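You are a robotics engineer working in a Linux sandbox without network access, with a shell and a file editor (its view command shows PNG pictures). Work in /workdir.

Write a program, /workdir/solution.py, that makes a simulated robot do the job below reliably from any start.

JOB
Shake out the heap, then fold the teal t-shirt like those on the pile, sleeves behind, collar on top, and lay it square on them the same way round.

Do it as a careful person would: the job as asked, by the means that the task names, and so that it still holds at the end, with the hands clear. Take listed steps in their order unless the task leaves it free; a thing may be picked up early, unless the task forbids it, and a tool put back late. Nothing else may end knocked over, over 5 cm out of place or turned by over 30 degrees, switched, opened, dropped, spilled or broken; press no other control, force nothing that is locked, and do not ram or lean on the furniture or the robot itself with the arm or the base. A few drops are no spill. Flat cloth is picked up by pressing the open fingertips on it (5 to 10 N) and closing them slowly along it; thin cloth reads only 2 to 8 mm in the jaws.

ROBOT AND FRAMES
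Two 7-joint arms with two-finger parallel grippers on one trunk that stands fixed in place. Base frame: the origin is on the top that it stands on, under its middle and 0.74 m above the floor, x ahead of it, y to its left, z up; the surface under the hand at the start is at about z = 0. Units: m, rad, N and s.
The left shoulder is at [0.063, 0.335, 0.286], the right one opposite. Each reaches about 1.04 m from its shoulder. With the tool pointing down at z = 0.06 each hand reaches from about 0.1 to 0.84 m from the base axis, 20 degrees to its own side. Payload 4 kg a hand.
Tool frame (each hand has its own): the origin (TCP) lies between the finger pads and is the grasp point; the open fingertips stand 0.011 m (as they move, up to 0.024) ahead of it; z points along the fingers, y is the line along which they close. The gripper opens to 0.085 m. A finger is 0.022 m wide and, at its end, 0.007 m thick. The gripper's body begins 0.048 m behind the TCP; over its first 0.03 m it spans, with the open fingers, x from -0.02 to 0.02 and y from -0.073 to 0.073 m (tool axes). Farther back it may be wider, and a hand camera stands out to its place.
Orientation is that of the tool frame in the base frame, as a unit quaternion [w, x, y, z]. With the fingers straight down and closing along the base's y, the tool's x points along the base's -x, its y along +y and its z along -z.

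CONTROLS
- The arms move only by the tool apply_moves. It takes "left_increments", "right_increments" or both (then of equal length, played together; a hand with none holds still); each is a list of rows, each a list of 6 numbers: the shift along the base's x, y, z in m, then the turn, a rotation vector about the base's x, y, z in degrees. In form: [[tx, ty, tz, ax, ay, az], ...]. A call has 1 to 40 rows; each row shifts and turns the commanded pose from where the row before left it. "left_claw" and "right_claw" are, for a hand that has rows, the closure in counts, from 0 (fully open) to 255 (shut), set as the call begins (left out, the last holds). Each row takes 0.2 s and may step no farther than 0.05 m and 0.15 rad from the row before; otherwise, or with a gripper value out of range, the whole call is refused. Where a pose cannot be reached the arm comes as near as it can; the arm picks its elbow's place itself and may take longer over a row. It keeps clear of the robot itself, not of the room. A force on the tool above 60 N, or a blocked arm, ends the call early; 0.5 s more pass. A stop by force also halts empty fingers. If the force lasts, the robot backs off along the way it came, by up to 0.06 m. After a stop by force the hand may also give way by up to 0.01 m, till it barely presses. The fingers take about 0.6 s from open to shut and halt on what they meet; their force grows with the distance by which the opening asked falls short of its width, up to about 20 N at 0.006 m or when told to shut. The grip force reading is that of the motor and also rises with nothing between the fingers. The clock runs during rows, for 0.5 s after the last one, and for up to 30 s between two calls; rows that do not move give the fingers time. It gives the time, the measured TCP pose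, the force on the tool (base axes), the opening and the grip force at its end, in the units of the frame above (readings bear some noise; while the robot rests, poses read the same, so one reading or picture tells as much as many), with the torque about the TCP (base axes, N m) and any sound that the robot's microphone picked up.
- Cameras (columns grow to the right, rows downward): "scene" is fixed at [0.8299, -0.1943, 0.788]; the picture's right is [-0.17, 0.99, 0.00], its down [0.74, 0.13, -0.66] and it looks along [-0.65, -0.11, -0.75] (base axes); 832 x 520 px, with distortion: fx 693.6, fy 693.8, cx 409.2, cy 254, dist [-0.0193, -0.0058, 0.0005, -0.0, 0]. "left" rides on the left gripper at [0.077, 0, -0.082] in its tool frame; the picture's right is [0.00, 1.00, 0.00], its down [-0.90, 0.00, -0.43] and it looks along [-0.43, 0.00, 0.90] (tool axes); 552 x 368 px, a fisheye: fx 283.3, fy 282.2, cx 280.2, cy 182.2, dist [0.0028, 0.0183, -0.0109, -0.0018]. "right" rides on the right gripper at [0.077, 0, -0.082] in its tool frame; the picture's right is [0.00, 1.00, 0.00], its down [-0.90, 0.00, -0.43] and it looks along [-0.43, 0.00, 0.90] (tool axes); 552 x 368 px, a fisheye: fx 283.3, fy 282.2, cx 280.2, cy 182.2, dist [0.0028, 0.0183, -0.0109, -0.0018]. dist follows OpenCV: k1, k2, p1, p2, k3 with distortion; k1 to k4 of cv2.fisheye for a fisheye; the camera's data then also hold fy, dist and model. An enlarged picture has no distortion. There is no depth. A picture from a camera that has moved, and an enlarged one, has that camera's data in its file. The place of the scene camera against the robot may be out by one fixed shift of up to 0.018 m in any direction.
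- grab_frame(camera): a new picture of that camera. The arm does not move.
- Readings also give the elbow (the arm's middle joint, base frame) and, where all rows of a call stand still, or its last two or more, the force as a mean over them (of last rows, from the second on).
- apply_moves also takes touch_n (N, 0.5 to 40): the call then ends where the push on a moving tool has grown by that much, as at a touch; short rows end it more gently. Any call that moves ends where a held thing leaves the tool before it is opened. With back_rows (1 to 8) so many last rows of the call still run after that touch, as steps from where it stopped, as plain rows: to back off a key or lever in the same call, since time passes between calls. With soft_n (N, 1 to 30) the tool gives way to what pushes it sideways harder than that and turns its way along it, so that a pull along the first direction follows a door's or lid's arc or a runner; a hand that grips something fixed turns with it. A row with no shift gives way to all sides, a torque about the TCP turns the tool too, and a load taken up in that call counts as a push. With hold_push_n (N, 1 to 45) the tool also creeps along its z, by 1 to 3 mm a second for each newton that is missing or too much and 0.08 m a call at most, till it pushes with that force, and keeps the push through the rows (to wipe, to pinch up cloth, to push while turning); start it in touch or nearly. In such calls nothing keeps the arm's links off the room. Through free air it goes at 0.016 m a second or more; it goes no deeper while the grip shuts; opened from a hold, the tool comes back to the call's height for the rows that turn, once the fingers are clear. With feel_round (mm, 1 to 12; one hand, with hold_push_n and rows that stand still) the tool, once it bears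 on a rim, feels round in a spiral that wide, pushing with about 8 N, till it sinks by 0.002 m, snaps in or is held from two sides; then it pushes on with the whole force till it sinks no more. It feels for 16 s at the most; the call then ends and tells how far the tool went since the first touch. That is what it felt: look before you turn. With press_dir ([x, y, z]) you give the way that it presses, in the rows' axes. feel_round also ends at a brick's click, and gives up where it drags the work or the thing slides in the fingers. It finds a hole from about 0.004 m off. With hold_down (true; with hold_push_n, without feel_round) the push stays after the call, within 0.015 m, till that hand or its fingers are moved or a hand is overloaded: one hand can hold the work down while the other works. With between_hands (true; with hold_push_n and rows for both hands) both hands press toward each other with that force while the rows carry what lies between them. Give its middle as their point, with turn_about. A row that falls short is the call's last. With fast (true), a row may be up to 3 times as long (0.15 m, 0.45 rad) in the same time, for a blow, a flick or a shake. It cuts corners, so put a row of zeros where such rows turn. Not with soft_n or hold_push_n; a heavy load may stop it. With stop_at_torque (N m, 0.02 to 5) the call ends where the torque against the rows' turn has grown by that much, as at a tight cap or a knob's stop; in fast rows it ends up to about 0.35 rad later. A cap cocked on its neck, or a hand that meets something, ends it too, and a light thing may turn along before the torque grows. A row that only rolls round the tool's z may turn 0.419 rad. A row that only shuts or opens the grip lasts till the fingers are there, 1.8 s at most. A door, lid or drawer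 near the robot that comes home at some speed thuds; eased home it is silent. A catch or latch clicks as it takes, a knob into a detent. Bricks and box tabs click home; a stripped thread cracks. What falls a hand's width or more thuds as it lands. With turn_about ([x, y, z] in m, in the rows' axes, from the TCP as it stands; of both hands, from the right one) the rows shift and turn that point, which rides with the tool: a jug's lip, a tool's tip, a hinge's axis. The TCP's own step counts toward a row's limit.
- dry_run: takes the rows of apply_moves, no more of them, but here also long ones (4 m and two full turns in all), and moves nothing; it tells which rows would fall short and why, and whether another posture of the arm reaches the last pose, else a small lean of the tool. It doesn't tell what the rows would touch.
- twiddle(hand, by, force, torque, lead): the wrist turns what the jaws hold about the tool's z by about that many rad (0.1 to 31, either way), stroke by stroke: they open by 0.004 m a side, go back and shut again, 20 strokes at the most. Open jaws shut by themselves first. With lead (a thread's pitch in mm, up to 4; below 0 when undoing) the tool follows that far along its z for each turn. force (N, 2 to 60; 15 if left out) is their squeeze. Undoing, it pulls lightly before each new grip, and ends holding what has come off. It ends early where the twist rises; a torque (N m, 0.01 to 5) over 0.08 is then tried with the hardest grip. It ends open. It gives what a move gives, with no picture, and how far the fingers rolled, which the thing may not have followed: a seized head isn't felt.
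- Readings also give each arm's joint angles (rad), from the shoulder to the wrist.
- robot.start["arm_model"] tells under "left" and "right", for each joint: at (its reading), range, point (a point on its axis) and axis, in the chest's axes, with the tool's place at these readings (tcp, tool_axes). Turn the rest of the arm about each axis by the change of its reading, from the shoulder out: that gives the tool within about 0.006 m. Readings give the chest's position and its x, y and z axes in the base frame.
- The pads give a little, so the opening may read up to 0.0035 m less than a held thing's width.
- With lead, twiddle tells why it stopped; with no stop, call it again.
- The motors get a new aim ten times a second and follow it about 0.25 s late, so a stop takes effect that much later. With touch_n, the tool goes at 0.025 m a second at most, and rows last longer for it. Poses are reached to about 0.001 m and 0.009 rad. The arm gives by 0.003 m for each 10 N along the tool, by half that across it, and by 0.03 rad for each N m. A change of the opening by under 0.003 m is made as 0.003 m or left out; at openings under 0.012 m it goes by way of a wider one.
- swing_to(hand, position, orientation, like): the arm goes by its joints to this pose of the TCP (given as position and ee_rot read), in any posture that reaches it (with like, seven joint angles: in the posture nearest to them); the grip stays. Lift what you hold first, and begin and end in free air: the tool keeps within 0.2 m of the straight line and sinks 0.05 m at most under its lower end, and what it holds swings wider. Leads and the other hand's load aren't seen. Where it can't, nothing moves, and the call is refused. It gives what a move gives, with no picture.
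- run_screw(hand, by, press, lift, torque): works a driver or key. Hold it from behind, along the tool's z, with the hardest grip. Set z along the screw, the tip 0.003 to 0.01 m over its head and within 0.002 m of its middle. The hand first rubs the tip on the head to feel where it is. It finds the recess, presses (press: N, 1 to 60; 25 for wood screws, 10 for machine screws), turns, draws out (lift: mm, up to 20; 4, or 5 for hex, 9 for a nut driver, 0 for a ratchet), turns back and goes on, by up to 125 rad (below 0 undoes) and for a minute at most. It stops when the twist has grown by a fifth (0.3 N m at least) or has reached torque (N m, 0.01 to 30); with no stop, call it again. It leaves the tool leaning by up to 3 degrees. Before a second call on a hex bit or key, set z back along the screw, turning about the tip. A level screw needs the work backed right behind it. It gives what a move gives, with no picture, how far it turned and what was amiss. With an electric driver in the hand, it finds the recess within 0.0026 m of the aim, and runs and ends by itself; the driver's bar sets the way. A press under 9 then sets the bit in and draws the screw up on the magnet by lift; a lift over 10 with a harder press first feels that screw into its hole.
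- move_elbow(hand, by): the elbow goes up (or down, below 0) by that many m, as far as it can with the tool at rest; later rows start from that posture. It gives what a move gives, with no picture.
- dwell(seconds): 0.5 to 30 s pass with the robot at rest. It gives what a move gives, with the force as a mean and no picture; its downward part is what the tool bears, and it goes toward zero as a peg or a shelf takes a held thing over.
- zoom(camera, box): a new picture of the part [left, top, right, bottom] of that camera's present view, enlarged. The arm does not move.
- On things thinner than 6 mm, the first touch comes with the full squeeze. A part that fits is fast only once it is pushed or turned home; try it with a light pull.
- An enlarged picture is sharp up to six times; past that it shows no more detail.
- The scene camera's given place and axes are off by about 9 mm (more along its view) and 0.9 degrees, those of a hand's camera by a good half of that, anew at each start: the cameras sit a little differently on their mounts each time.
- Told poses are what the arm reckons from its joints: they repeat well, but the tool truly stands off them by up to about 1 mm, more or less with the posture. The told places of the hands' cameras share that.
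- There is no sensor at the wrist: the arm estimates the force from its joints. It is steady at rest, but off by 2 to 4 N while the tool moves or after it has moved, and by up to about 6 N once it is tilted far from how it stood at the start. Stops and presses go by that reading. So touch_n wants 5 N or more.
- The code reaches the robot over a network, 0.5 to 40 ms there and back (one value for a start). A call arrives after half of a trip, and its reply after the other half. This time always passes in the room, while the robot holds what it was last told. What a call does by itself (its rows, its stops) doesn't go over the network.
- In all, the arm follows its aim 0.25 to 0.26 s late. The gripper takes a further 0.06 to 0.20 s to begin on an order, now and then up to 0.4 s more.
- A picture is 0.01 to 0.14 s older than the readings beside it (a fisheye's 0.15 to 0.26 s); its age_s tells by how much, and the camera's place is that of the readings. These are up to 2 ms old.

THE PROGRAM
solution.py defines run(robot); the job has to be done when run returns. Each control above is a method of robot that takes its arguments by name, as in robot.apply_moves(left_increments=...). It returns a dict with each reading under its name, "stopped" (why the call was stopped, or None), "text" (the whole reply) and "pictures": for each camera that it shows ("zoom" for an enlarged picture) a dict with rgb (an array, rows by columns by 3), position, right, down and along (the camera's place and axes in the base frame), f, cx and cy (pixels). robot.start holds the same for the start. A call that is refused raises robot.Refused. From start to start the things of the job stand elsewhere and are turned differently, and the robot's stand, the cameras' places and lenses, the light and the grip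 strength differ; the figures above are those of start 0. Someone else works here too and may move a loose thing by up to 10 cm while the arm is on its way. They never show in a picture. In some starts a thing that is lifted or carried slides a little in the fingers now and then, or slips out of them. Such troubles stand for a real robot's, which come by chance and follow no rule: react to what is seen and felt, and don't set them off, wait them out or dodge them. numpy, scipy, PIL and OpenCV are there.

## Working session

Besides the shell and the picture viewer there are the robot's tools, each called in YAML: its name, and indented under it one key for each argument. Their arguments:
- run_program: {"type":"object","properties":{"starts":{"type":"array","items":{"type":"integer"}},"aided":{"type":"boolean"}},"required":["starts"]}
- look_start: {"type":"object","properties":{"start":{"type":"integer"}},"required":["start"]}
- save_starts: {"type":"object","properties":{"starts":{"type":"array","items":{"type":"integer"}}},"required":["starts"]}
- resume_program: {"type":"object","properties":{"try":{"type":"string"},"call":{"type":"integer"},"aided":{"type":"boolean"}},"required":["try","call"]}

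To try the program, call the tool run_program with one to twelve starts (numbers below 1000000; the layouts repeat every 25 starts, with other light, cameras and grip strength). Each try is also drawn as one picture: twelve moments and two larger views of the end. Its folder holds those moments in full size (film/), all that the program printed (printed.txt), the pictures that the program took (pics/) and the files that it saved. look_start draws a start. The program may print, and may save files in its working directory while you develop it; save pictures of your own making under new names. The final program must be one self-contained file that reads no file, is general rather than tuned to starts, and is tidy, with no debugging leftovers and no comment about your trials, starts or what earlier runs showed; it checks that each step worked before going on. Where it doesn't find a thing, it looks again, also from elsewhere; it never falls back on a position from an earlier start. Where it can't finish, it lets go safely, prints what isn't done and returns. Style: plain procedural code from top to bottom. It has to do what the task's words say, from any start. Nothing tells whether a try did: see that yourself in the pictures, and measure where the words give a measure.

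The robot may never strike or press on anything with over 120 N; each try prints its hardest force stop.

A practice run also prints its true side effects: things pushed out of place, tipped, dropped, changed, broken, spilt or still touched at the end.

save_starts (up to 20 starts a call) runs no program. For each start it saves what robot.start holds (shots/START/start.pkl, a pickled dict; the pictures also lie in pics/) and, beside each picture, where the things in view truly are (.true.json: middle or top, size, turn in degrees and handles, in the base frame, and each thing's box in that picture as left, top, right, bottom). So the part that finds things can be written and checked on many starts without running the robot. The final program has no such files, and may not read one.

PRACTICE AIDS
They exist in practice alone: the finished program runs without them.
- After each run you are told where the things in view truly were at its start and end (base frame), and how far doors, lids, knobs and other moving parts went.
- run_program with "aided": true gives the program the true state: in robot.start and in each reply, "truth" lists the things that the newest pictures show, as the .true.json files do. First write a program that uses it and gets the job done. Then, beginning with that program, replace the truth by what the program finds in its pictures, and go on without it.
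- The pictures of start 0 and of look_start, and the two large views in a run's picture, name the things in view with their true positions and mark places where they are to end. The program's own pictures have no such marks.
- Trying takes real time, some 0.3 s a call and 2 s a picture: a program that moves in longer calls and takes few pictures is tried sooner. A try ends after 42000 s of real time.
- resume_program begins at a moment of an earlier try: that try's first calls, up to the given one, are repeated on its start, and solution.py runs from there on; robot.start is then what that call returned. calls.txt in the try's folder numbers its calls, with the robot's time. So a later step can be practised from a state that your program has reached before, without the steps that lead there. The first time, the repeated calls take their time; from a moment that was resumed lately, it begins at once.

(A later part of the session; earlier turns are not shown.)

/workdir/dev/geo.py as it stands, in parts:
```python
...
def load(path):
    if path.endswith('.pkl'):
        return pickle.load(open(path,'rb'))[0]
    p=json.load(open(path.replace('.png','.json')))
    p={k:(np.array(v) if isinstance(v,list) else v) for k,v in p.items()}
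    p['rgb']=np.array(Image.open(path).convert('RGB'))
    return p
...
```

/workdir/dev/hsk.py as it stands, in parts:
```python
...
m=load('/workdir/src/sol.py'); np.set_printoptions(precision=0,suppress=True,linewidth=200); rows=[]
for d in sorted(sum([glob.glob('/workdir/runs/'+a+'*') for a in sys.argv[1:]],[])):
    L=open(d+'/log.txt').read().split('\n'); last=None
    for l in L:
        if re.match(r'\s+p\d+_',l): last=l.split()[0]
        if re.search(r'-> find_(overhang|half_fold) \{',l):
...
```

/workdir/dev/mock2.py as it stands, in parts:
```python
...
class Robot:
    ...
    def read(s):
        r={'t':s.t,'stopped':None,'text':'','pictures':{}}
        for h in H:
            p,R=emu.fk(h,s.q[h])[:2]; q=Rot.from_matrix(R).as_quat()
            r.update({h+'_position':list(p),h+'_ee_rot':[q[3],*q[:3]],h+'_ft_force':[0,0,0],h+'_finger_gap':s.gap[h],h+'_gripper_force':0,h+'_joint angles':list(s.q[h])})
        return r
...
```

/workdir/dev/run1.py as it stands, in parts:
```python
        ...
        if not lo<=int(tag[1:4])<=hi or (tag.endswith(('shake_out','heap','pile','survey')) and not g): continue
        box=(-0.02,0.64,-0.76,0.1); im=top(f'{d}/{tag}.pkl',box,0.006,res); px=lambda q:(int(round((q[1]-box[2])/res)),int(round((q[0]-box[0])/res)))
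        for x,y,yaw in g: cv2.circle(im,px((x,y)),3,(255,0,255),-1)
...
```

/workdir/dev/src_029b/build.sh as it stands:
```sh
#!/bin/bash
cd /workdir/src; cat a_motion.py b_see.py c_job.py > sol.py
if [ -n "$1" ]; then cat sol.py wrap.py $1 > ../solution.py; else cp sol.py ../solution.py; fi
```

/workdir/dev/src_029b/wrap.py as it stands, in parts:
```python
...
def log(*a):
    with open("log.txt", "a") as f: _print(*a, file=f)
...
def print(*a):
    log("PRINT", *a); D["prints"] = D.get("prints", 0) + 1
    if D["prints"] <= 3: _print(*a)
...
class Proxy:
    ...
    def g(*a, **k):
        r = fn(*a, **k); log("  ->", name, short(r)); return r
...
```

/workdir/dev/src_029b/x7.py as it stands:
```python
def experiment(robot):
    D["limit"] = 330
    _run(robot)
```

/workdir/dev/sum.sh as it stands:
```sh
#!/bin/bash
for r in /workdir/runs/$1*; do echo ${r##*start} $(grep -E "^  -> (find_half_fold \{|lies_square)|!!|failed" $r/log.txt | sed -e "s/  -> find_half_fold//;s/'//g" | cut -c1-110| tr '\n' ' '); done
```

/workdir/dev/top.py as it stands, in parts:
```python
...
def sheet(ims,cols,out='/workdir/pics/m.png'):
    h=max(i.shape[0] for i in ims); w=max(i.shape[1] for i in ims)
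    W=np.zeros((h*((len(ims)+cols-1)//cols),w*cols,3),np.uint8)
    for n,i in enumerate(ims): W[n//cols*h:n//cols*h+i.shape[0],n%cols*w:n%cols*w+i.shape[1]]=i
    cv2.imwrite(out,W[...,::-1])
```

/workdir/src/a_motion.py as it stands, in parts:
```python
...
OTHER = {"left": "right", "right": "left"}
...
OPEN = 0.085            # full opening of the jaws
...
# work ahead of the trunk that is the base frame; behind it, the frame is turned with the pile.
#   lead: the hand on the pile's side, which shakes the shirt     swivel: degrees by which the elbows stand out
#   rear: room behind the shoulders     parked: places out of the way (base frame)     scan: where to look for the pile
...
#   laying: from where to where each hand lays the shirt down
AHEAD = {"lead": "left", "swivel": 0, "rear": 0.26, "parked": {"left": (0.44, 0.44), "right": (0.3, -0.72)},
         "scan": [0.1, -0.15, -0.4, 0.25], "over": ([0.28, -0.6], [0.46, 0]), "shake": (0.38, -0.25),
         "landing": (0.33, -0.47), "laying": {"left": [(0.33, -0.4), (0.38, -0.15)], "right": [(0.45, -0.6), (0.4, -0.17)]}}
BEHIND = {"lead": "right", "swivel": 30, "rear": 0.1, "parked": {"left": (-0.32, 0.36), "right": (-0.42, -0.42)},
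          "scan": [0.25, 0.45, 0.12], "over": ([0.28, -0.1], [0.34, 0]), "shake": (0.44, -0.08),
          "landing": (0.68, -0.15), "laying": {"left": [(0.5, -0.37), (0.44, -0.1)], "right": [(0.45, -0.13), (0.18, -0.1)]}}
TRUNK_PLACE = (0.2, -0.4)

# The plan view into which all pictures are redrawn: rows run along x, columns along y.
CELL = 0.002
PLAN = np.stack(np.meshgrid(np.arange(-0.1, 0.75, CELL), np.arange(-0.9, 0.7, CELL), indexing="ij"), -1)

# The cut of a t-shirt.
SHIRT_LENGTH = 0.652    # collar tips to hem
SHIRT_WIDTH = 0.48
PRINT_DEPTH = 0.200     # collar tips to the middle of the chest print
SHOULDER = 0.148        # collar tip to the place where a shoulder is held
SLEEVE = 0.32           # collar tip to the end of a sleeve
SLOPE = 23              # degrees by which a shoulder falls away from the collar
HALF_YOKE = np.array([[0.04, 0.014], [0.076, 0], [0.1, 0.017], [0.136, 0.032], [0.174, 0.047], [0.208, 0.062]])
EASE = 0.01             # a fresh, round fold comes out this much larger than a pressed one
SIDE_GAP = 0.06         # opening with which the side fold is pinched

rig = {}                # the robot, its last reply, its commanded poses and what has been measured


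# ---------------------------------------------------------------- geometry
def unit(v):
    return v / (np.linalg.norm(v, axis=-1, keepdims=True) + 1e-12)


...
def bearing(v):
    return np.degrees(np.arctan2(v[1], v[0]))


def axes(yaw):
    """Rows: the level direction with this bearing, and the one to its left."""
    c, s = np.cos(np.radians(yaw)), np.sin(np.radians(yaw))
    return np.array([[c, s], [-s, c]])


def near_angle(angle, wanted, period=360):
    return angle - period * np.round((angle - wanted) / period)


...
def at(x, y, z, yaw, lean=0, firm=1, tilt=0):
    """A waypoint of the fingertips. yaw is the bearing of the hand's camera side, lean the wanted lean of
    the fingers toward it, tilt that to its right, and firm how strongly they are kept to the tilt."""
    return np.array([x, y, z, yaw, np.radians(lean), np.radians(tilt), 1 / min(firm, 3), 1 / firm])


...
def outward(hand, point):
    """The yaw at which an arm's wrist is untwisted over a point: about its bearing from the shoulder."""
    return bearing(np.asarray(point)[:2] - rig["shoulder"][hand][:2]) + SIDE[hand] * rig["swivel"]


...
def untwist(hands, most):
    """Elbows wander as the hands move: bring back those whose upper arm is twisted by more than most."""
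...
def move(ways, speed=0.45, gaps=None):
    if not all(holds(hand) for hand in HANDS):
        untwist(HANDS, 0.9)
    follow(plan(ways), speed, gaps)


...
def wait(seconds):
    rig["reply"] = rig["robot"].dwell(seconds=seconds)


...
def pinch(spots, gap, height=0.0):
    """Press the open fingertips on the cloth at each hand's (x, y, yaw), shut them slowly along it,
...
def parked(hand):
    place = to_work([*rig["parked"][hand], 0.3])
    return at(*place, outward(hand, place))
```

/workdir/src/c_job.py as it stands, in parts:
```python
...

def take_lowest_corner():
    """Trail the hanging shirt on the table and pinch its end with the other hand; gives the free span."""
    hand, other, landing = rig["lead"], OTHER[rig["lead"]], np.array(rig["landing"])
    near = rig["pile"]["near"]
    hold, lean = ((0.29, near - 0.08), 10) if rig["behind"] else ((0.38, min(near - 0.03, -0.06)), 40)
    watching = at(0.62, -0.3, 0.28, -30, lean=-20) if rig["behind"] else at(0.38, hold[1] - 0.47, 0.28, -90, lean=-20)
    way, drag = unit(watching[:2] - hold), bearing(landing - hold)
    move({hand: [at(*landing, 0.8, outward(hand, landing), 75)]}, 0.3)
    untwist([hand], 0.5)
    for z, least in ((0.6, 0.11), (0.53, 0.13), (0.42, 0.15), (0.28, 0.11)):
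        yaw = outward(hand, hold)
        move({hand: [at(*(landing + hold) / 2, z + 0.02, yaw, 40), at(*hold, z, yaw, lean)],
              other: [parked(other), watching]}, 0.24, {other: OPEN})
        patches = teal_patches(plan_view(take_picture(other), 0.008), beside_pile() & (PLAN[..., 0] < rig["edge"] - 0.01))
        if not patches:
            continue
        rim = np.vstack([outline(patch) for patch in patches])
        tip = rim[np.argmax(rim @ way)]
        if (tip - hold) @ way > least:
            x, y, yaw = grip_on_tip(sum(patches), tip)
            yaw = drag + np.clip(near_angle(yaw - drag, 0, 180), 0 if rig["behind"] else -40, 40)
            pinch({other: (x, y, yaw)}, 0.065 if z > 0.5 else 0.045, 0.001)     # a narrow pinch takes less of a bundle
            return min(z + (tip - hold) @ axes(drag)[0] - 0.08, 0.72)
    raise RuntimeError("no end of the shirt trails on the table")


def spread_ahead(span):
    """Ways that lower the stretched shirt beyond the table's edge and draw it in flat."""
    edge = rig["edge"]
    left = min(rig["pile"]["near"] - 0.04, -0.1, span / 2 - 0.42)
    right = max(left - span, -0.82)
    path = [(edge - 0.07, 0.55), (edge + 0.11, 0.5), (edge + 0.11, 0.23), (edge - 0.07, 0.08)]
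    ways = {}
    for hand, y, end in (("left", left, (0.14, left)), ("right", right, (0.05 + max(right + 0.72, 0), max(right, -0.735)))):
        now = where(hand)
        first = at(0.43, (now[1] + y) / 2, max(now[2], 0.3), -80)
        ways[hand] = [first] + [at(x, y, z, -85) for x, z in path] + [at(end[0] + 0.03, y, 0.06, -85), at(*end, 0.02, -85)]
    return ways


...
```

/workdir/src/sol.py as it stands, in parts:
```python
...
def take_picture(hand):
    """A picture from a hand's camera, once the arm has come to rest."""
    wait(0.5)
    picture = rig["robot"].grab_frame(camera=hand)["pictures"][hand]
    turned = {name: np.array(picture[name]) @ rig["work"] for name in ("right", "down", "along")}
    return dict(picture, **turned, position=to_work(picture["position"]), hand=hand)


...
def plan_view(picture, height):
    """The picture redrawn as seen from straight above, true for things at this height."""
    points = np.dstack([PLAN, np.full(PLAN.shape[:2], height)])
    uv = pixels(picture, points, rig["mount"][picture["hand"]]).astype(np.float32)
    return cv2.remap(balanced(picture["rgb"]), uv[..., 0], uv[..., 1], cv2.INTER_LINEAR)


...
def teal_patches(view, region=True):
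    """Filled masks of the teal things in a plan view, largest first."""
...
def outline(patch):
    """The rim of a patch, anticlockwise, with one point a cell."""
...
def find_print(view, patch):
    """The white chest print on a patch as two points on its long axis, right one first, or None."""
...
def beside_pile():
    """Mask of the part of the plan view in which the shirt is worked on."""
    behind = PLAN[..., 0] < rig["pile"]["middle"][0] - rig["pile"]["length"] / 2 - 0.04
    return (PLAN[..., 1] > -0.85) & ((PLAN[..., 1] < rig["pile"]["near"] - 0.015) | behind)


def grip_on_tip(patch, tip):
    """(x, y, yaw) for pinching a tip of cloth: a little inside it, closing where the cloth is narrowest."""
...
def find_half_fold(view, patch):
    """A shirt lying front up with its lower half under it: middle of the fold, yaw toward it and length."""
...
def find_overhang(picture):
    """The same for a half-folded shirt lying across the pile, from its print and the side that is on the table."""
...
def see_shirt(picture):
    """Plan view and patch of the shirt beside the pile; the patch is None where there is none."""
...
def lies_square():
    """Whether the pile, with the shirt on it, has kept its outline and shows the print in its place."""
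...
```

View /workdir/pics/m.png

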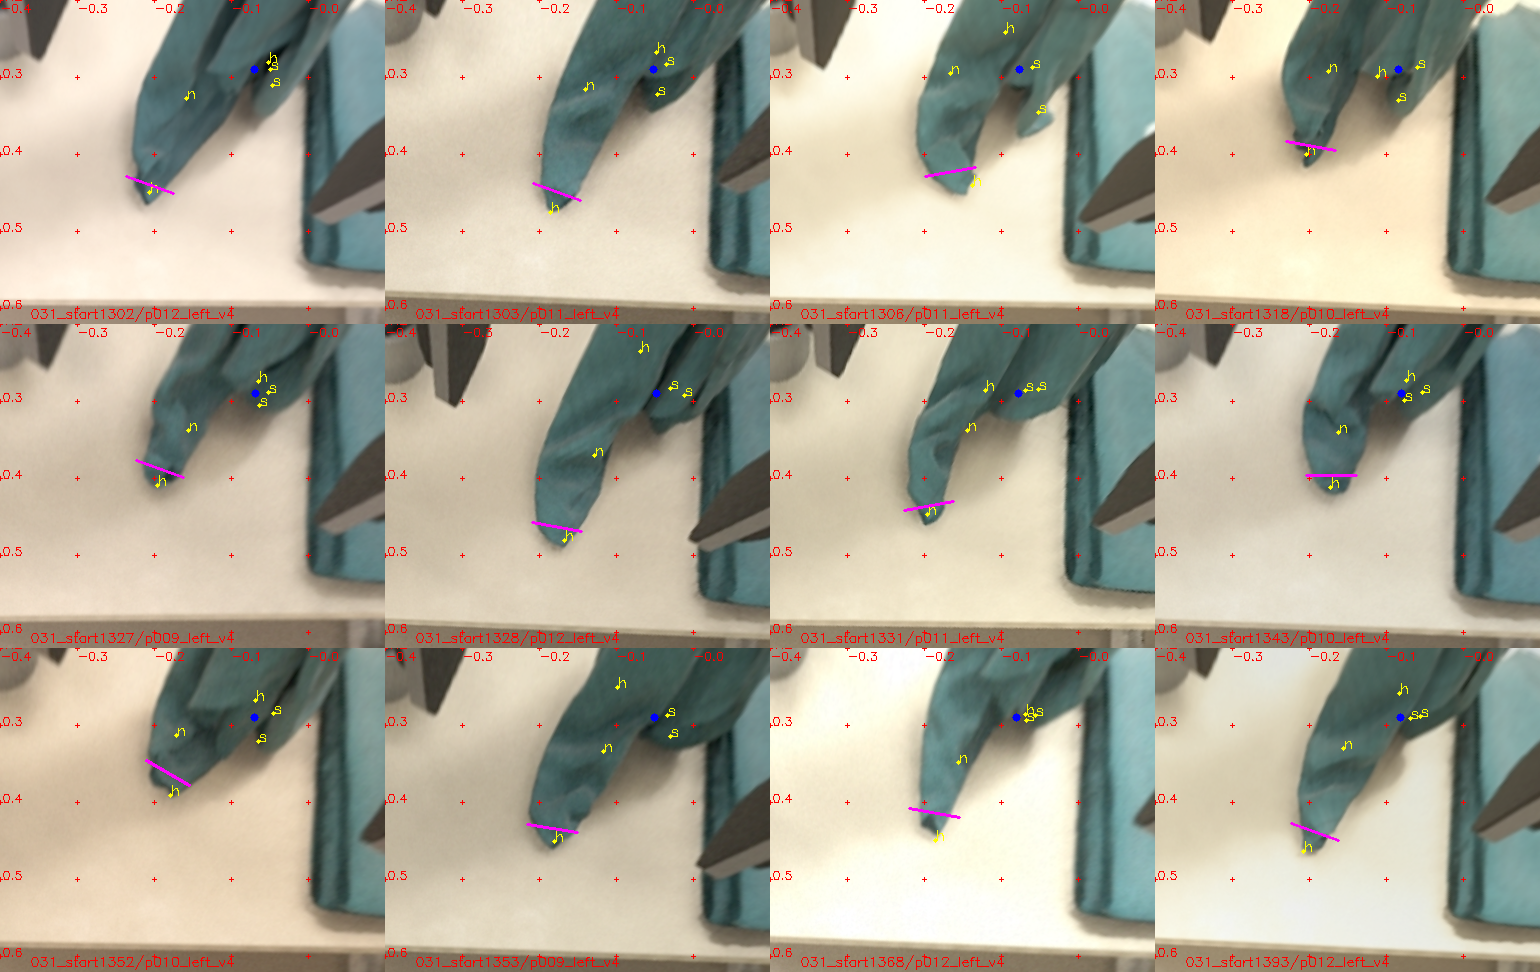

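```bash
cd /workdir/src; cp -r /workdir/src /workdir/dev/src_031; python - <<'EOF'
import re
a=open('a_motion.py').read()
old=a[a.index("#   lead: the hand on the pile's side"):a.index("TRUNK_PLACE =")]
new='''AHEAD = {
    "lead": "left",                                         # the hand on the pile's side, which shakes the shirt
    "swivel": 0,                                            # degrees by which the elbows stand out
    "rear": 0.26,                                           # room behind the shoulders
    "parked": {"left": (0.44, 0.44), "right": (0.3, -0.72)},    # places out of the way, in the base frame
    "scan": [0.1, -0.15, -0.4, 0.25],                       # y of the views in which the pile is sought
    "over": ([0.28, -0.6], [0.46, 0]),                      # bounds of the views from above
    "shake": (0.38, -0.25),                                 # where the shirt is shaken
    "landing": (0.33, -0.47, 0.8),                          # from where it is lowered after that
    "spin": 0,                                              # degrees that turn its lowest corner to the other hand
    "laying": {"left": [(0.33, -0.4), (0.38, -0.15)],       # from where to where each hand lays it down
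               "right": [(0.45, -0.6), (0.4, -0.17)]},
}
BEHIND = {
    "lead": "right",
    "swivel": 30,
    "rear": 0.1,
    "parked": {"left": (-0.32, 0.36), "right": (-0.42, -0.42)},
    "scan": [0.25, 0.45, 0.12],
    "over": ([0.28, -0.1], [0.34, 0]),
    "shake": (0.44, -0.08),
    "landing": (0.52, -0.13, 0.83),
    "spin": 100,
    "laying": {"left": [(0.5, -0.37), (0.44, -0.1)], "right": [(0.45, -0.13), (0.18, -0.1)]},
}
'''
a=a.replace(old,new); open('a_motion.py','w').write(a)
c=open('c_job.py').read()
old=c[c.index("def take_lowest_corner"):c.index("def spread_ahead")]
new='''def take_lowest_corner():
    """Trail the hanging shirt on the table and pinch its end with the other hand; gives the free span."""
    hand, other, near = rig["lead"], OTHER[rig["lead"]], rig["pile"]["near"]
    landing, top = np.array(rig["landing"][:2]), rig["landing"][2]
    hold, leans = ((0.29, near - 0.08), (30, 10)) if rig["behind"] else ((0.38, min(near - 0.03, -0.06)), (40, 40))
    watching = at(0.62, -0.3, 0.28, -30, lean=-20) if rig["behind"] else at(0.38, hold[1] - 0.47, 0.28, -90, lean=-20)
    way, drag = unit(watching[:2] - hold), bearing(landing - hold)

    def holding(place, z, lean):
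        toward, across = lean * axes(rig["spin"])[0]
        return at(*place, z, outward(hand, place) + rig["spin"], toward, tilt=across)

    move({hand: [holding(landing, top, 75)]}, 0.3)
    untwist([hand], 0.5)
    wait(1)
    for z, least in ((top - 0.2, 0.11), (0.53, 0.13), (0.42, 0.15), (0.28, 0.11)):
        move({hand: [holding(landing - 0.2 * axes(drag)[0], z + 0.02, leans[0]), holding(hold, z, leans[1])],
              other: [parked(other), watching]}, 0.24, {other: OPEN})
        view = plan_view(take_picture(other), 0.008)
        patches = teal_patches(view, beside_pile() & (PLAN[..., 0] < rig["edge"] - 0.01))
        if not patches:
            continue
        rim = np.vstack([outline(patch) for patch in patches])
        tip = rim[np.argmax(rim @ way)]
        if (tip - hold) @ way > least:
            x, y, yaw = grip_on_tip(sum(patches), tip)
            yaw = drag + np.clip(near_angle(yaw - drag, 0, 180), 0 if rig["behind"] else -40, 40)
            pinch({other: (x, y, yaw)}, 0.065 if z > 0.5 else 0.045, 0.001)     # a narrow pinch takes less of a bundle
            return min(z + (tip - hold) @ way - 0.08, 0.72)
    raise RuntimeError("no end of the shirt trails on the table")


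'''
c=c.replace(old,new); open('c_job.py','w').write(c)
EOF
./build.sh x7.py; cd ../dev; python names.py; cat m9.py; grep -h "take_lowest_corner 0" ../runs/030*/log.txt ../runs/028*/log.txt | awk '{print $3}' | tr '\n' ' '
```

```text
unused: ['snap']
from mock2 import *
m=load('/workdir/src/sol.py'); start,py,yaw=int(sys.argv[1]),float(sys.argv[2]),float(sys.argv[3]); r=scenario(m,start,py,yaw,True)
hang,ang=float(sys.argv[4]),float(sys.argv[5])
try:
    m.survey(); m.pick_up(*r.W([0.04,-0.08] if r.turned else [0.15,-0.09]),130); lead=m.rig['lead']; other=m.OTHER[lead]
    m.teal_patches=lambda *a:[blob(m,m.where(lead)[:2]+m.axes(ang)[0]*(hang-m.where(lead)[2]-0.04))]
    print(m.shake_out()); m.pick_up(*m.lay_down(other),-90); m.shake(); m.lay_down(lead)
except RuntimeError as e: print('FAIL',e,[f'{f.name}:{f.lineno}' for f in traceback.extract_tb(e.__traceback__)][1:-2])
print(sys.argv[1:],'t',round(r.t)); print(*[b[:170] for b in r.bad],sep='\n')
0.7114 0.6959 0.72 0.7038 0.7195 0.7169 0.72 0.5557 0.72 0.72 0.6937 0.72 0.72 0.6946 0.64 0.72 0.6947 0.72 0.72 0.6405 0.6775 0.6544 0.6668 0.6733 0.6753 0.6692 0.6465 0.6703 0.6789 0.6628 0.6731 0.5633 0.6554 0.4829 
```

```bash
cd /workdir/dev; cat hsk.py; cat > hc.py <<'EOF'
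import sys,glob,re,pickle,os,importlib.util; sys.path.insert(0,'/workdir/dev')
import numpy as np
sp=importlib.util.spec_from_file_location('s','/workdir/src/sol.py'); m=importlib.util.module_from_spec(sp); sp.loader.exec_module(m)
for b in sys.argv[1:]:
  for d in sorted(glob.glob('/workdir/runs/'+b+'*')):
    if not os.path.exists(d+'/log.txt'): continue
    L=open(d+'/log.txt').read().split('\n'); tag=None; out=[]
    for l in L:
        if re.match(r'\s+p\d+_',l): tag=l.split()[0]
        if '-> find_overhang' in l or '-> find_half_fold' in l:
            p,T=pickle.load(open(f'{d}/{tag}.pkl','rb')); m.rig.clear(); m.rig.update(p['rig']); rig=m.rig; pile=rig['pile']
            if rig['behind']: v=m.plan_view(p,pile['top']); q=m.teal_patches(v)[0]; h=m.find_overhang(p)
            else: v,q=m.see_shirt(p); h=m.find_half_fold(v,q)
            mk=m.find_print(v,q)
            if mk is None: out.append('noprint'); continue
            yaw=m.bearing(mk[1]-mk[0])-pile['slant']; al,ac=m.axes(yaw)@(m.outline(q)-mk.mean(0)).T
            out.append('%s yaw %.0f collar %.0f pl %.0f %s'%('B' if rig['behind'] else 'N',yaw,1000*al[abs(ac)<0.1].min(),1000*np.linalg.norm(mk[1]-mk[0])-1000*np.linalg.norm(pile['print'][1]-pile['print'][0]),h and '%.0f'%(1000*h['length'])))
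    if out: print(d.split('/')[-1].replace('start',''),*out,end=' | ')
  print()
EOF
python hc.py 024 025 026 027 028 029 030 031
```

```text
"""true shape of the turned half fold in the frame of its print"""
import sys,glob,pickle,re,numpy as np
from mock import load
m=load('/workdir/src/sol.py'); np.set_printoptions(precision=0,suppress=True,linewidth=200); rows=[]
for d in sorted(sum([glob.glob('/workdir/runs/'+a+'*') for a in sys.argv[1:]],[])):
    L=open(d+'/log.txt').read().split('\n'); last=None
    for l in L:
        if re.match(r'\s+p\d+_',l): last=l.split()[0]
        if re.search(r'-> find_(overhang|half_fold) \{',l):
            p,T=pickle.load(open(f'{d}/{last}.pkl','rb')); m.rig.update(p['rig']); s=[t for t in T if 'neck' in t]
            if not s or 'corners' not in s[0]: continue
            s=s[0]; pile=m.rig['pile']; v=m.plan_view(p,pile['top']+0.005 if m.rig['behind'] else 0.008); mk=m.find_print(v,m.teal_patches(v)[0]); yaw=m.bearing(mk[1]-mk[0])-pile['slant']
            loc=lambda q:(np.array(q)[...,:2]-mk.mean(0))@m.axes(yaw).T*1000
            c=loc(s['corners']); f=c[c[:,0]>60]; f=f[np.argsort(f[:,1])]; h=loc(s['own_corners'][:2]); h=h[np.argsort(h[:,1])]
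            print(d[-12:],'yaw %4.1f'%yaw,'fold',f.ravel(),'hem',h.ravel(),'neck',loc(s['neck']),'len %.0f'%(1000*eval(l[l.index('{'):])['length']))
            if len(f)==2: rows.append(np.r_[yaw*10,f.ravel(),h.ravel(),loc(s['neck'])])
print(np.mean(rows,0),np.std(rows,0))
024_677 B yaw -1 collar -210 pl 0 333 | 024_678 B yaw 2 collar -208 pl 3 327 | 024_681 B yaw 3 collar -208 pl 2 324 | 024_693 B yaw 1 collar -208 pl 4 312 | 024_703 B yaw -0 collar -213 pl 1 319 | 024_706 B yaw 1 collar -211 pl -0 314 | 024_718 B yaw -0 collar -209 pl 1 325 | 024_727 B yaw 2 collar -216 pl 3 309 | 024_728 B yaw 3 collar -213 pl 2 305 | 024_731 B yaw 5 collar -197 pl 4 325 | 
025_751 N yaw -3 collar -213 pl 1 364 | 025_752 B yaw 1 collar -211 pl 4 340 | 025_753 B yaw -0 collar -204 pl 1 356 | 025_754 N yaw -2 collar -202 pl 1 359 | 025_756 B yaw 4 collar -201 pl 4 355 | 025_759 N yaw -4 collar -195 pl 2 344 | 025_764 N yaw 5 collar -209 pl 2 359 | 025_768 B yaw 3 collar -211 pl 3 351 | 025_777 B yaw -0 collar -202 pl -1 349 | 025_781 B yaw 2 collar -199 pl 1 378 | 025_793 B yaw 3 collar -210 pl 3 335 | 
026_800 N yaw -6 collar -216 pl 0 335 | 026_801 N yaw -1 collar -218 pl 2 334 | 026_804 N yaw -2 collar -204 pl 2 360 | 026_805 N yaw 2 collar -208 pl 2 354 | 026_807 N yaw -1 collar -180 pl 2 349 | 026_808 N yaw -2 collar -185 pl 1 349 | 026_809 N yaw -3 collar -208 pl 1 349 | 026_810 N yaw 2 collar -197 pl 0 354 | 026_811 N yaw 1 collar -195 pl 2 358 | 026_812 N yaw -6 collar -206 pl 2 342 | 026_813 N yaw -2 collar -203 pl 3 354 | 026_814 N yaw -1 collar -203 pl 2 356 | 
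027_825 N yaw -2 collar -198 pl 1 363 | 027_826 N yaw 0 collar -216 pl 2 357 | 027_829 N yaw 1 collar -209 pl 2 364 | 027_830 N yaw 2 collar -209 pl 2 345 | 027_832 N yaw 2 collar -198 pl 2 369 | 027_833 N yaw -1 collar -218 pl 1 342 | 027_834 N yaw 2 collar -208 pl 1 368 | 027_835 N yaw 3 collar -209 pl 1 356 | 027_836 N yaw -3 collar -206 pl 1 357 | 027_837 N yaw 4 collar -203 pl 0 366 | 027_838 N yaw 3 collar -208 pl 2 353 | 027_839 N yaw 3 collar -210 pl 1 346 | 
028_1000 N yaw 4 collar -206 pl 1 346 | 028_1001 N yaw -5 collar -211 pl 1 362 | 028_1002 B yaw 3 collar -207 pl 3 354 | 028_1003 B yaw 3 collar -206 pl 2 350 | 028_1004 N yaw -5 collar -214 pl 2 371 | 028_1005 N yaw -3 collar -212 pl 1 367 | 028_1006 B yaw 3 collar -206 pl 2 340 | 028_1008 N yaw 2 collar -209 pl 2 365 | 028_1009 N yaw 0 collar -196 pl 1 360 | 028_1010 N yaw -1 collar -201 pl 2 368 | 
029_1100 N yaw -1 collar -212 pl 1 344 | 029_1102 noprint | 029_1104 N yaw -1 collar -210 pl 1 344 | 029_1105 N yaw 6 collar -210 pl 1 368 | 029_1106 B yaw 12 collar -148 pl 5 350 | 029_1107 N yaw -2 collar -216 pl 2 345 | 029_1109 N yaw 1 collar -211 pl 2 354 | 029_1110 N yaw -0 collar -214 pl 2 349 noprint | 
030_1202 B yaw 1 collar -205 pl 2 355 | 030_1206 B yaw 3 collar -202 pl 2 349 | 030_1218 B yaw 3 collar -210 pl 2 352 | 030_1227 B yaw 3 collar -208 pl 2 340 | 030_1228 B yaw 3 collar -197 pl 1 361 | 030_1231 B yaw 4 collar -203 pl 3 343 | 030_1243 B yaw 2 collar -205 pl 3 354 | 030_1252 B yaw 3 collar -208 pl 3 354 | 030_1253 B yaw 2 collar -205 pl 1 352 | 030_1268 B yaw 2 collar -207 pl 2 343 | 
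031_1302 B yaw -0 collar -116 pl -14 417 | 031_1306 B yaw -1 collar -197 pl -1 355 | 031_1318 B yaw 1 collar -204 pl -1 351 | 031_1327 B yaw 12 collar -144 pl 14 372 B yaw 11 collar -135 pl 8 388 | 031_1328 B yaw -3 collar -195 pl 1 368 | 031_1331 B yaw -4 collar -103 pl -20 435 | 031_1368 B yaw 11 collar -126 pl 12 398 | 031_1393 B yaw 0 collar -204 pl 1 351 | 
```

```bash
cd /workdir/dev; cat sq.py edges.py; python sq.py 027 028 030 031; python edges.py 030; python edges.py 027
```

```text
import sys,glob,pickle,re,numpy as np
from mock import load
m=load('/workdir/src/sol.py'); np.set_printoptions(precision=0,suppress=True)
for d in sorted(sum([glob.glob('/workdir/runs/'+a+'*') for a in sys.argv[1:]],[])):
    f=sorted(glob.glob(d+'/p*lies_square.pkl'))
    if not f: continue
    p,T=pickle.load(open(f[-1],'rb')); m.rig.update(p['rig']); pile=m.rig['pile']; now=m.find_pile(p,pile['top']+0.015)
    if not now: print(d[-12:],None); continue
    A=m.axes(pile['yaw']); sh=A@(now['middle']-pile['middle']); ds=np.array([now['length']-pile['length'],now['width']-pile['width']])/2
    print(d[-12:],'BT'[int(not m.rig['behind'])],'collar/right',1000*(ds-sh),'fold/left',1000*(ds+sh),'print',1000*A@(now['print']-pile['print']).mean(0),'turn %.1f'%(now['slant']+now['yaw']-pile['slant']-pile['yaw']))
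"""true outline of the final against the pile's top shirt: mm by which each edge stands out (+) or falls short (-)"""
import sys,glob,pickle,re,numpy as np
from l1 import RZ
rows=[]
for d in sorted(sum([glob.glob('/workdir/runs/'+a+'*') for a in sys.argv[1:]],[])):
    f=sorted(glob.glob(d+'/p*lies_square.pkl'))
    if not f: continue
    p,T=pickle.load(open(f[-1],'rb')); s=[t for t in T if 'neck' in t][0]
    for g in sorted(glob.glob(d+'/p*.pkl'))[::-1]:
        if any('folded' in t['name'] and t['centre'][2]>0.02 for t in T): break
        T=pickle.load(open(g,'rb'))[1]
    P=max([t for t in T if 'size' in t and 'folded' in t['name']],key=lambda t:t['centre'][2])
    R=RZ(P['yaw']-90)[:2,:2]; loc=lambda q:(np.array(q)[...,:2]-P['centre'][:2])@R
    c=loc(s['corners']); L,W=max(P['size'][:2])/2,min(P['size'][:2])/2
    e=[-c[c[:,0]<0,0].mean()-L,c[c[:,0]>0,0].mean()-L,-c[c[:,1]<0,1].mean()-W,c[c[:,1]>0,1].mean()-W]
    a=c[c[:,0]>0].mean(0)-c[c[:,0]<0].mean(0); log=open(d+'/log.txt').read(); m=eval(re.findall(r'-> find_(?:half_fold|overhang) (\{.*)',log)[-1])
    rows.append(e); print(d[-12:],'collar %3d fold %3d right %3d left %3d'%tuple(1000*np.array(e)),'yaw %4.1f top %.3f neck'%(np.degrees(np.arctan2(a[1],a[0])),s['top_z']),np.round(1000*loc(s['neck'])),'half %d %.3f'%(1000*m['length'],m['skew']),re.findall(r'-> lies_square (.*)',log))
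print(np.round(1000*np.mean(rows,0)),np.round(1000*np.std(rows,0)),P['size'],{k:v for k,v in s.items() if k not in('corners','own_corners')})
027_start825 T collar/right [20. 11.] fold/left [3. 1.] print [-14.  -4.] turn -1.3
027_start826 T collar/right [19. 15.] fold/left [-3.  2.] print [-9. -6.] turn 1.5
027_start829 T collar/right [16.  9.] fold/left [-3.  5.] print [-8. -4.] turn 1.0
027_start830 T collar/right [10.  9.] fold/left [-0.  2.] print [ 0. -7.] turn 0.8
027_start832 T collar/right [14.  9.] fold/left [1. 4.] print [-15.   4.] turn 2.5
027_start833 T collar/right [15. 15.] fold/left [-3.  6.] print [ -0. -10.] turn -1.6
027_start834 T collar/right [20. 12.] fold/left [-4.  2.] print [-15.  -1.] turn -2.1
027_start835 T collar/right [14. 10.] fold/left [-3.  4.] print [ -3. -10.] turn -1.0
027_start836 T collar/right [16. 13.] fold/left [-3.  2.] print [-9. -1.] turn -2.9
027_start837 T collar/right [14.  8.] fold/left [5. 6.] print [-10.   3.] turn 1.0
027_start838 T collar/right [13.  5.] fold/left [0. 1.] print [-3. -3.] turn 1.7
027_start839 T collar/right [10.  4.] fold/left [-2.  6.] print [-1. -4.] turn 0.9
28_start1000 T collar/right [ 5. -2.] fold/left [ 5. 10.] print [6. 3.] turn 2.1
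28_start1001 T collar/right [6. 9.] fold/left [5. 1.] print [ 4. -7.] turn -0.2
28_start1002 B collar/right [3. 7.] fold/left [13. 16.] print [12.  2.] turn -1.5
28_start1003 B collar/right [-1.  4.] fold/left [14. 13.] print [12.  2.] turn -2.2
28_start1004 T collar/right [ 9. 10.] fold/left [7. 4.] print [-2. -5.] turn -1.8
28_start1005 T collar/right [15.  5.] fold/left [3. 8.] print [-7.  1.] turn -0.7
28_start1006 B collar/right [2. 5.] fold/left [ 6. 12.] print [17. -0.] turn 0.3
28_start1008 T collar/right [ 8. 10.] fold/left [10.  2.] print [-1. -4.] turn 0.0
28_start1009 T collar/right [15.  4.] fold/left [3. 9.] print [-11.  -2.] turn 0.5
28_start1010 T collar/right [18. -1.] fold/left [8. 6.] print [-8.  0.] turn -1.9
30_start1202 B collar/right [6. 6.] fold/left [12.  8.] print [3. 1.] turn 1.2
30_start1206 B collar/right [-4.  6.] fold/left [15. 11.] print [11.  3.] turn -1.7
30_start1218 B collar/right [7. 4.] fold/left [19.  9.] print [ 8. 12.] turn -2.0
30_start1228 B collar/right [9. 8.] fold/left [13. 10.] print [2. 1.] turn -0.1
30_start1231 B collar/right [-0.  6.] fold/left [16.  7.] print [16.  2.] turn 1.1
30_start1243 B collar/right [4. 6.] fold/left [13. 14.] print [6. 6.] turn 0.4
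30_start1252 B collar/right [9. 7.] fold/left [11.  9.] print [2. 0.] turn -0.4
30_start1253 B collar/right [-5.  3.] fold/left [14. 13.] print [15.  3.] turn -2.2
30_start1268 B collar/right [-7.  7.] fold/left [14. 10.] print [16.  1.] turn -0.9
31_start1306 B collar/right [5. 7.] fold/left [10. 12.] print [ 6. -7.] turn 1.4
31_start1318 B collar/right [-2.  7.] fold/left [15. 14.] print [12.  1.] turn -2.6
31_start1328 B collar/right [6. 2.] fold/left [11. 14.] print [ -0. -18.] turn -1.3
31_start1393 B collar/right [19.  6.] fold/left [9. 7.] print [-2.  1.] turn 3.9
30_start1202 collar -37 fold   2 right  -8 left  -8 yaw -0.8 top 0.079 neck [-167.   -8.] half 355 0.000 ['True']
30_start1206 collar -47 fold   3 right  -3 left  -3 yaw -2.0 top 0.081 neck [-160.   13.] half 348 0.000 ['True']
30_start1218 collar -35 fold   1 right  -6 left  -8 yaw -1.0 top 0.080 neck [-172.   19.] half 352 0.000 ['True']
30_start1228 collar -41 fold -15 right  -7 left   8 yaw  1.4 top 0.091 neck [-168.   10.] half 360 0.000 ['True']
30_start1231 collar -42 fold   4 right  -6 left -18 yaw -1.7 top 0.088 neck [-166.    4.] half 342 0.000 ['True']
30_start1243 collar -39 fold   4 right  -9 left  -7 yaw -1.0 top 0.082 neck [-165.    7.] half 353 0.000 ['True']
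30_start1252 collar -32 fold -11 right  -5 left  -6 yaw -0.4 top 0.107 neck [-177.   -2.] half 354 0.000 ['True']
30_start1253 collar -47 fold  -1 right -13 left  -5 yaw -3.7 top 0.091 neck [-162.   13.] half 352 0.000 ['True']
30_start1268 collar -43 fold  -2 right  -3 left  -4 yaw -0.3 top 0.084 neck [-163.    7.] half 342 0.000 ['True']
[-41.  -1.  -7.  -6.] [5. 7. 3. 7.] [0.286, 0.372, 0.02] {'name': 'teal t-shirt', 'centre': [0.415, 0.137, 0.05], 'top_z': 0.084, 'lies_open': 0.29, 'neck': [0.229, 0.145, 0.047]}
027_start825 collar -25 fold -10 right   0 left -16 yaw -1.3 top 0.082 neck [-178.    5.] half 359 -0.001 ['True']
027_start826 collar -19 fold -18 right  -3 left -10 yaw -0.1 top 0.076 neck [-184.   -6.] half 355 -0.002 ['False']
027_start829 collar -26 fold -18 right -10 left  -8 yaw -0.6 top 0.078 neck [-180.   -8.] half 355 0.037 ['True']
027_start830 collar -29 fold -12 right  -5 left -12 yaw -0.4 top 0.073 neck [-177.   -7.] half 343 0.049 ['True']
027_start832 collar -30 fold  -5 right  -7 left -16 yaw -0.1 top 0.079 neck [-165.   -8.] half 367 0.064 ['True']
027_start833 collar -24 fold -21 right  -2 left  -8 yaw -1.2 top 0.074 neck [-184.    3.] half 341 0.022 ['True']
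027_start834 collar -23 fold -24 right  -5 left -10 yaw -2.1 top 0.076 neck [-183.    0.] half 366 0.057 ['True']
027_start835 collar -28 fold -19 right  -3 left -12 yaw -0.7 top 0.074 neck [-175.  -11.] half 345 0.055 ['True']
027_start836 collar -23 fold -20 right   0 left -15 yaw -2.3 top 0.077 neck [-178.    5.] half 356 -0.012 ['True']
027_start837 collar -25 fold -12 right  -1 left -22 yaw  0.4 top 0.072 neck [-178.  -16.] half 363 0.073 ['True']
027_start838 collar -31 fold -15 right -13 left  -8 yaw  0.8 top 0.077 neck [-175.   -7.] half 351 0.067 ['True']
027_start839 collar -35 fold -17 right -12 left  -8 yaw -2.1 top 0.086 neck [-174.    1.] half 344 0.062 ['True']
[-27. -16.  -6. -13.] [4. 5. 5. 4.] [0.286, 0.372, 0.02] {'name': 'teal t-shirt', 'centre': [0.38, 0.128, 0.051], 'top_z': 0.086, 'lies_open': 0.28, 'neck': [0.196, 0.12, 0.041]}
```

```bash
cd /workdir/dev; cat both.py; python both.py 031
```

```text
import sys,glob,shutil; sys.path.insert(0,'/workdir/dev')
from top import *
ims=[]
for d in sorted(sum([glob.glob('/workdir/runs/'+a+'*') for a in sys.argv[1:]],[])):
    f=sorted(glob.glob(d+'/p*lies_square.pkl')); h=sorted(glob.glob(d+'/p*next_step.pkl'))
    if not f: continue
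    p,T=pickle.load(open(f[-1],'rb')); g=p.get('rig') or dict(behind=False,pile=dict(middle=[0.365,0.11])); y=g['pile']['middle'][1]; x=g['pile']['middle'][0]
    box=(x-0.24,x+0.22,y-0.44,y+0.26) if g['behind'] else (0.12,0.58,-0.76,-0.06)
    ims.append(np.hstack([top(h[-1],box,0.03 if g['behind'] else 0.004,0.0018),top(f[-1],(x-0.24,x+0.22,y-0.2,y+0.2),0.055,0.0018)]))
sheet(ims,3)
```

View /workdir/pics/m.png

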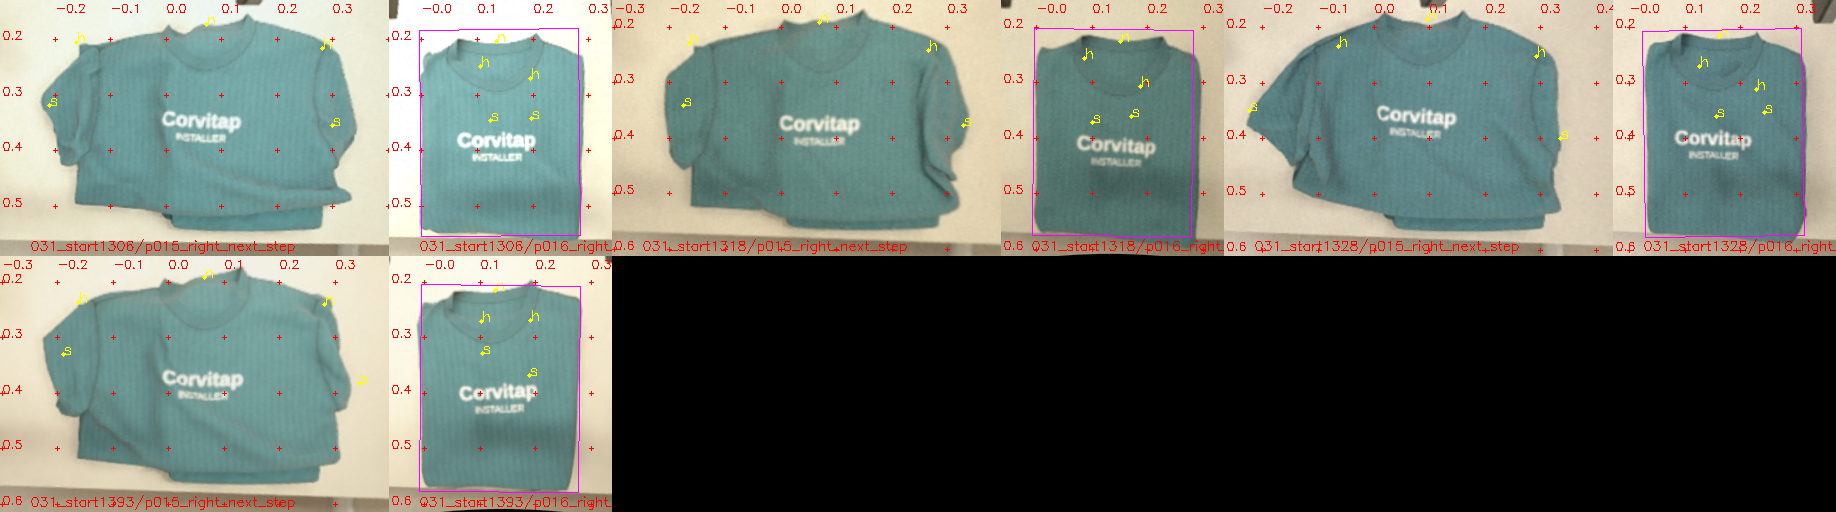

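```bash
cd /workdir/dev; cat bulge.py; python bulge.py 024 025 026 027 028 029 030 031 | cut -c1-120
```

```text
import sys,glob,pickle,re,numpy as np,cv2
from mock import load
m=load('/workdir/src/sol.py'); np.set_printoptions(precision=0,suppress=True); R=[]
for d in sorted(sum([glob.glob('/workdir/runs/'+a+'*') for a in sys.argv[1:]],[])):
  for f in sorted(glob.glob(d+'/p*lies_square.pkl')):
    p,T=pickle.load(open(f,'rb')); m.rig.update(p['rig']); pile=m.rig['pile']; now=m.find_pile(p,pile['top']+0.015)
    if not now: print(d[-12:],None); continue
    v=m.plan_view(p,pile['top']+0.015); P=m.teal_patches(v)[0]; rim=(m.outline(P)-now['middle'])@m.axes(now['yaw']).T
    out=np.r_[rim[:,0].max()-now['length']/2,-rim[:,1].min()-now['width']/2,rim[:,1].max()-now['width']/2]
    loc=(m.PLAN-now['print'].mean(0))@m.axes(now['yaw']).T
    zone=(cv2.erode(P,m.disc(0.016))>0)&(loc[...,0]>-0.08)&~((abs(loc[...,0])<0.05)&(abs(loc[...,1])<0.095))
    g=np.log(v[...,1:].mean(-1)+1); dog=abs(cv2.GaussianBlur(g,(0,0),1.5)-cv2.GaussianBlur(g,(0,0),3))
    s=[t for t in T if 'neck' in t]
    R.append((out.max(),'%s %s out %s crease %.3f top %s'%(d[-13:],'NB'[int(m.rig['behind'])],1000*out,np.sort(dog[zone])[-80],s[0]['top_z'] if s else '')))
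for r in sorted(R)[::-1]: print(r[1])
/025_start756 B out [20.  4.  2.] crease 0.022 top 0.083
/024_start678 B out [20.  8.  2.] crease 0.021 top 0.082
/024_start703 B out [11. 19.  1.] crease 0.040 top 0.098
/024_start681 B out [19. 11.  2.] crease 0.020 top 0.08
030_start1243 B out [18.  6.  1.] crease 0.024 top 0.082
030_start1253 B out [17.  7.  2.] crease 0.020 top 0.091
030_start1206 B out [17.  8.  0.] crease 0.019 top 0.081
/024_start718 B out [12. 16.  3.] crease 0.023 top 0.087
031_start1318 B out [16.  5.  1.] crease 0.025 top 0.078
/024_start731 B out [12. 15.  1.] crease 0.054 top 0.092
030_start1228 B out [12.  2. 15.] crease 0.023 top 0.091
031_start1328 B out [14.  4.  2.] crease 0.026 top 0.089
/024_start727 B out [13.  6.  1.] crease 0.021 top 0.082
/025_start777 B out [13. 10.  3.] crease 0.032 top 0.082
028_start1003 B out [13.  8.  2.] crease 0.021 top 
030_start1218 B out [13.  4.  1.] crease 0.018 top 0.08
031_start1393 B out [ 1. 13.  1.] crease 0.019 top 0.073
030_start1202 B out [12.  4.  1.] crease 0.022 top 0.079
028_start1006 B out [10. 12.  2.] crease 0.020 top 
028_start1004 N out [12.  2.  4.] crease 0.021 top 
030_start1231 B out [12.  7.  1.] crease 0.020 top 0.088
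/024_start677 B out [ 2. 12.  3.] crease 0.026 top 0.083
030_start1268 B out [ 7. 11.  2.] crease 0.020 top 0.084
028_start1002 B out [ 9. 10.  1.] crease 0.021 top 
031_start1306 B out [10.  7.  1.] crease 0.021 top 0.089
/026_start809 N out [10.  0.  4.] crease 0.020 top 0.083
/024_start693 B out [ 1. 10.  4.] crease 0.080 top 0.091
/025_start752 B out [ 8. 10.  2.] crease 0.018 top 0.082
028_start1010 N out [ 8.  3. 10.] crease 0.023 top 
028_start1009 N out [10.  2.  3.] crease 0.030 top 
/025_start768 B out [10.  3.  2.] crease 0.022 top 0.075
/025_start793 B out [10.  6.  2.] crease 0.057 top 0.094
/024_start728 B out [9. 9. 2.] crease 0.038 top 0.092
030_start1252 B out [3. 8. 2.] crease 0.070 top 0.107
/025_start781 B out [8. 5. 2.] crease 0.021 top 0.088
/024_start706 B out [8. 6. 2.] crease 0.043 top 0.102
/027_start838 N out [2. 1. 8.] crease 0.021 top 0.077
/026_start814 N out [7. 2. 7.] crease 0.021 top 0.082
/026_start807 N out [4. 4. 7.] crease 0.023 top 0.085
/025_start753 B out [5. 7. 1.] crease 0.021 top 0.077
/027_start825 N out [4. 2. 7.] crease 0.020 top 0.082
028_start1000 N out [6. 2. 7.] crease 0.019 top 
/025_start754 N out [7. 1. 5.] crease 0.028 top 0.082
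/026_start808 N out [1. 1. 7.] crease 0.023 top 0.089
/026_start813 N out [7. 1. 3.] crease 0.020 top 0.077
/027_start832 N out [6. 1. 4.] crease 0.032 top 0.079
028_start1008 N out [2. 0. 6.] crease 0.020 top 
028_start1001 N out [6. 0. 6.] crease 0.021 top 
/026_start800 N out [2. 6. 5.] crease 0.023 top 0.077
/026_start805 N out [6. 2. 2.] crease 0.024 top 0.077
028_start1005 N out [4. 2. 5.] crease 0.020 top 
/027_start830 N out [5. 2. 5.] crease 0.019 top 0.073
/026_start804 N out [5. 0. 2.] crease 0.022 top 0.079
/026_start810 N out [2. 1. 5.] crease 0.021 top 0.083
/026_start801 N out [2. 1. 5.] crease 0.023 top 0.084
/027_start837 N out [5. 2. 3.] crease 0.024 top 0.072
/027_start835 N out [5. 2. 2.] crease 0.018 top 0.074
/027_start826 N out [3. 1. 5.] crease 0.022 top 0.076
029_start1109 N out [2. 2. 5.] crease 0.019 top 0.081
/026_start812 N out [3. 1. 4.] crease 0.024 top 0.089
/027_start834 N out [1. 3. 4.] crease 0.020 top 0.076
/026_start811 N out [2. 2. 4.] crease 0.017 top 0.076
/025_start759 N out [2. 0. 4.] crease 0.026 top 0.083
/027_start829 N out [2. 0. 4.] crease 0.025 top 0.078
/027_start839 N out [4. 2. 3.] crease 0.021 top 0.086
/025_start751 N out [4. 2. 3.] crease 0.018 top 0.085
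/027_start836 N out [1. 3. 3.] crease 0.023 top 0.077
/027_start833 N out [1. 3. 2.] crease 0.022 top 0.074
```

```bash
cd /workdir/dev; cat > fin2.py <<'EOF'
import sys,glob; sys.path.insert(0,'/workdir/dev')
from top import *
from mock import load
m=load('/workdir/src/sol.py'); ims=[]
for a in sys.argv[1:]:
  for d in sorted(glob.glob('/workdir/runs/'+a+'*')):
    f=sorted(glob.glob(d+'/p*lies_square.pkl'))
    if not f: continue
    p,T=pickle.load(open(f[-1],'rb')); g=p['rig']; m.rig.update(g); pile=g['pile']; x,y=pile['middle']; box=(x-0.22,x+0.23,y-0.19,y+0.19); res=0.001
    im=top(f[-1],box,0.052,res); px=lambda q:(int(round((q[1]-box[2])/res)),int(round((q[0]-box[0])/res)))
    c=[px(pile['middle']+np.array([a*pile['length']/2,b*pile['width']/2])@m.axes(pile['yaw'])) for a,b in((1,1),(1,-1),(-1,-1),(-1,1))]
    cv2.polylines(im,[np.array(c)],True,(255,128,0))
    for t in T:
        for q in t.get('corners',[]) if 'neck' in t else []: cv2.circle(im,px(q),3,(255,0,0),-1)
    ims.append(im)
sheet(ims,4)
EOF
python fin2.py 025_start756 030_start1243 030_start1253 030_start1206 031_start1318 030_start1228 031_start1328 027_start837
```

```text
(no output)
```

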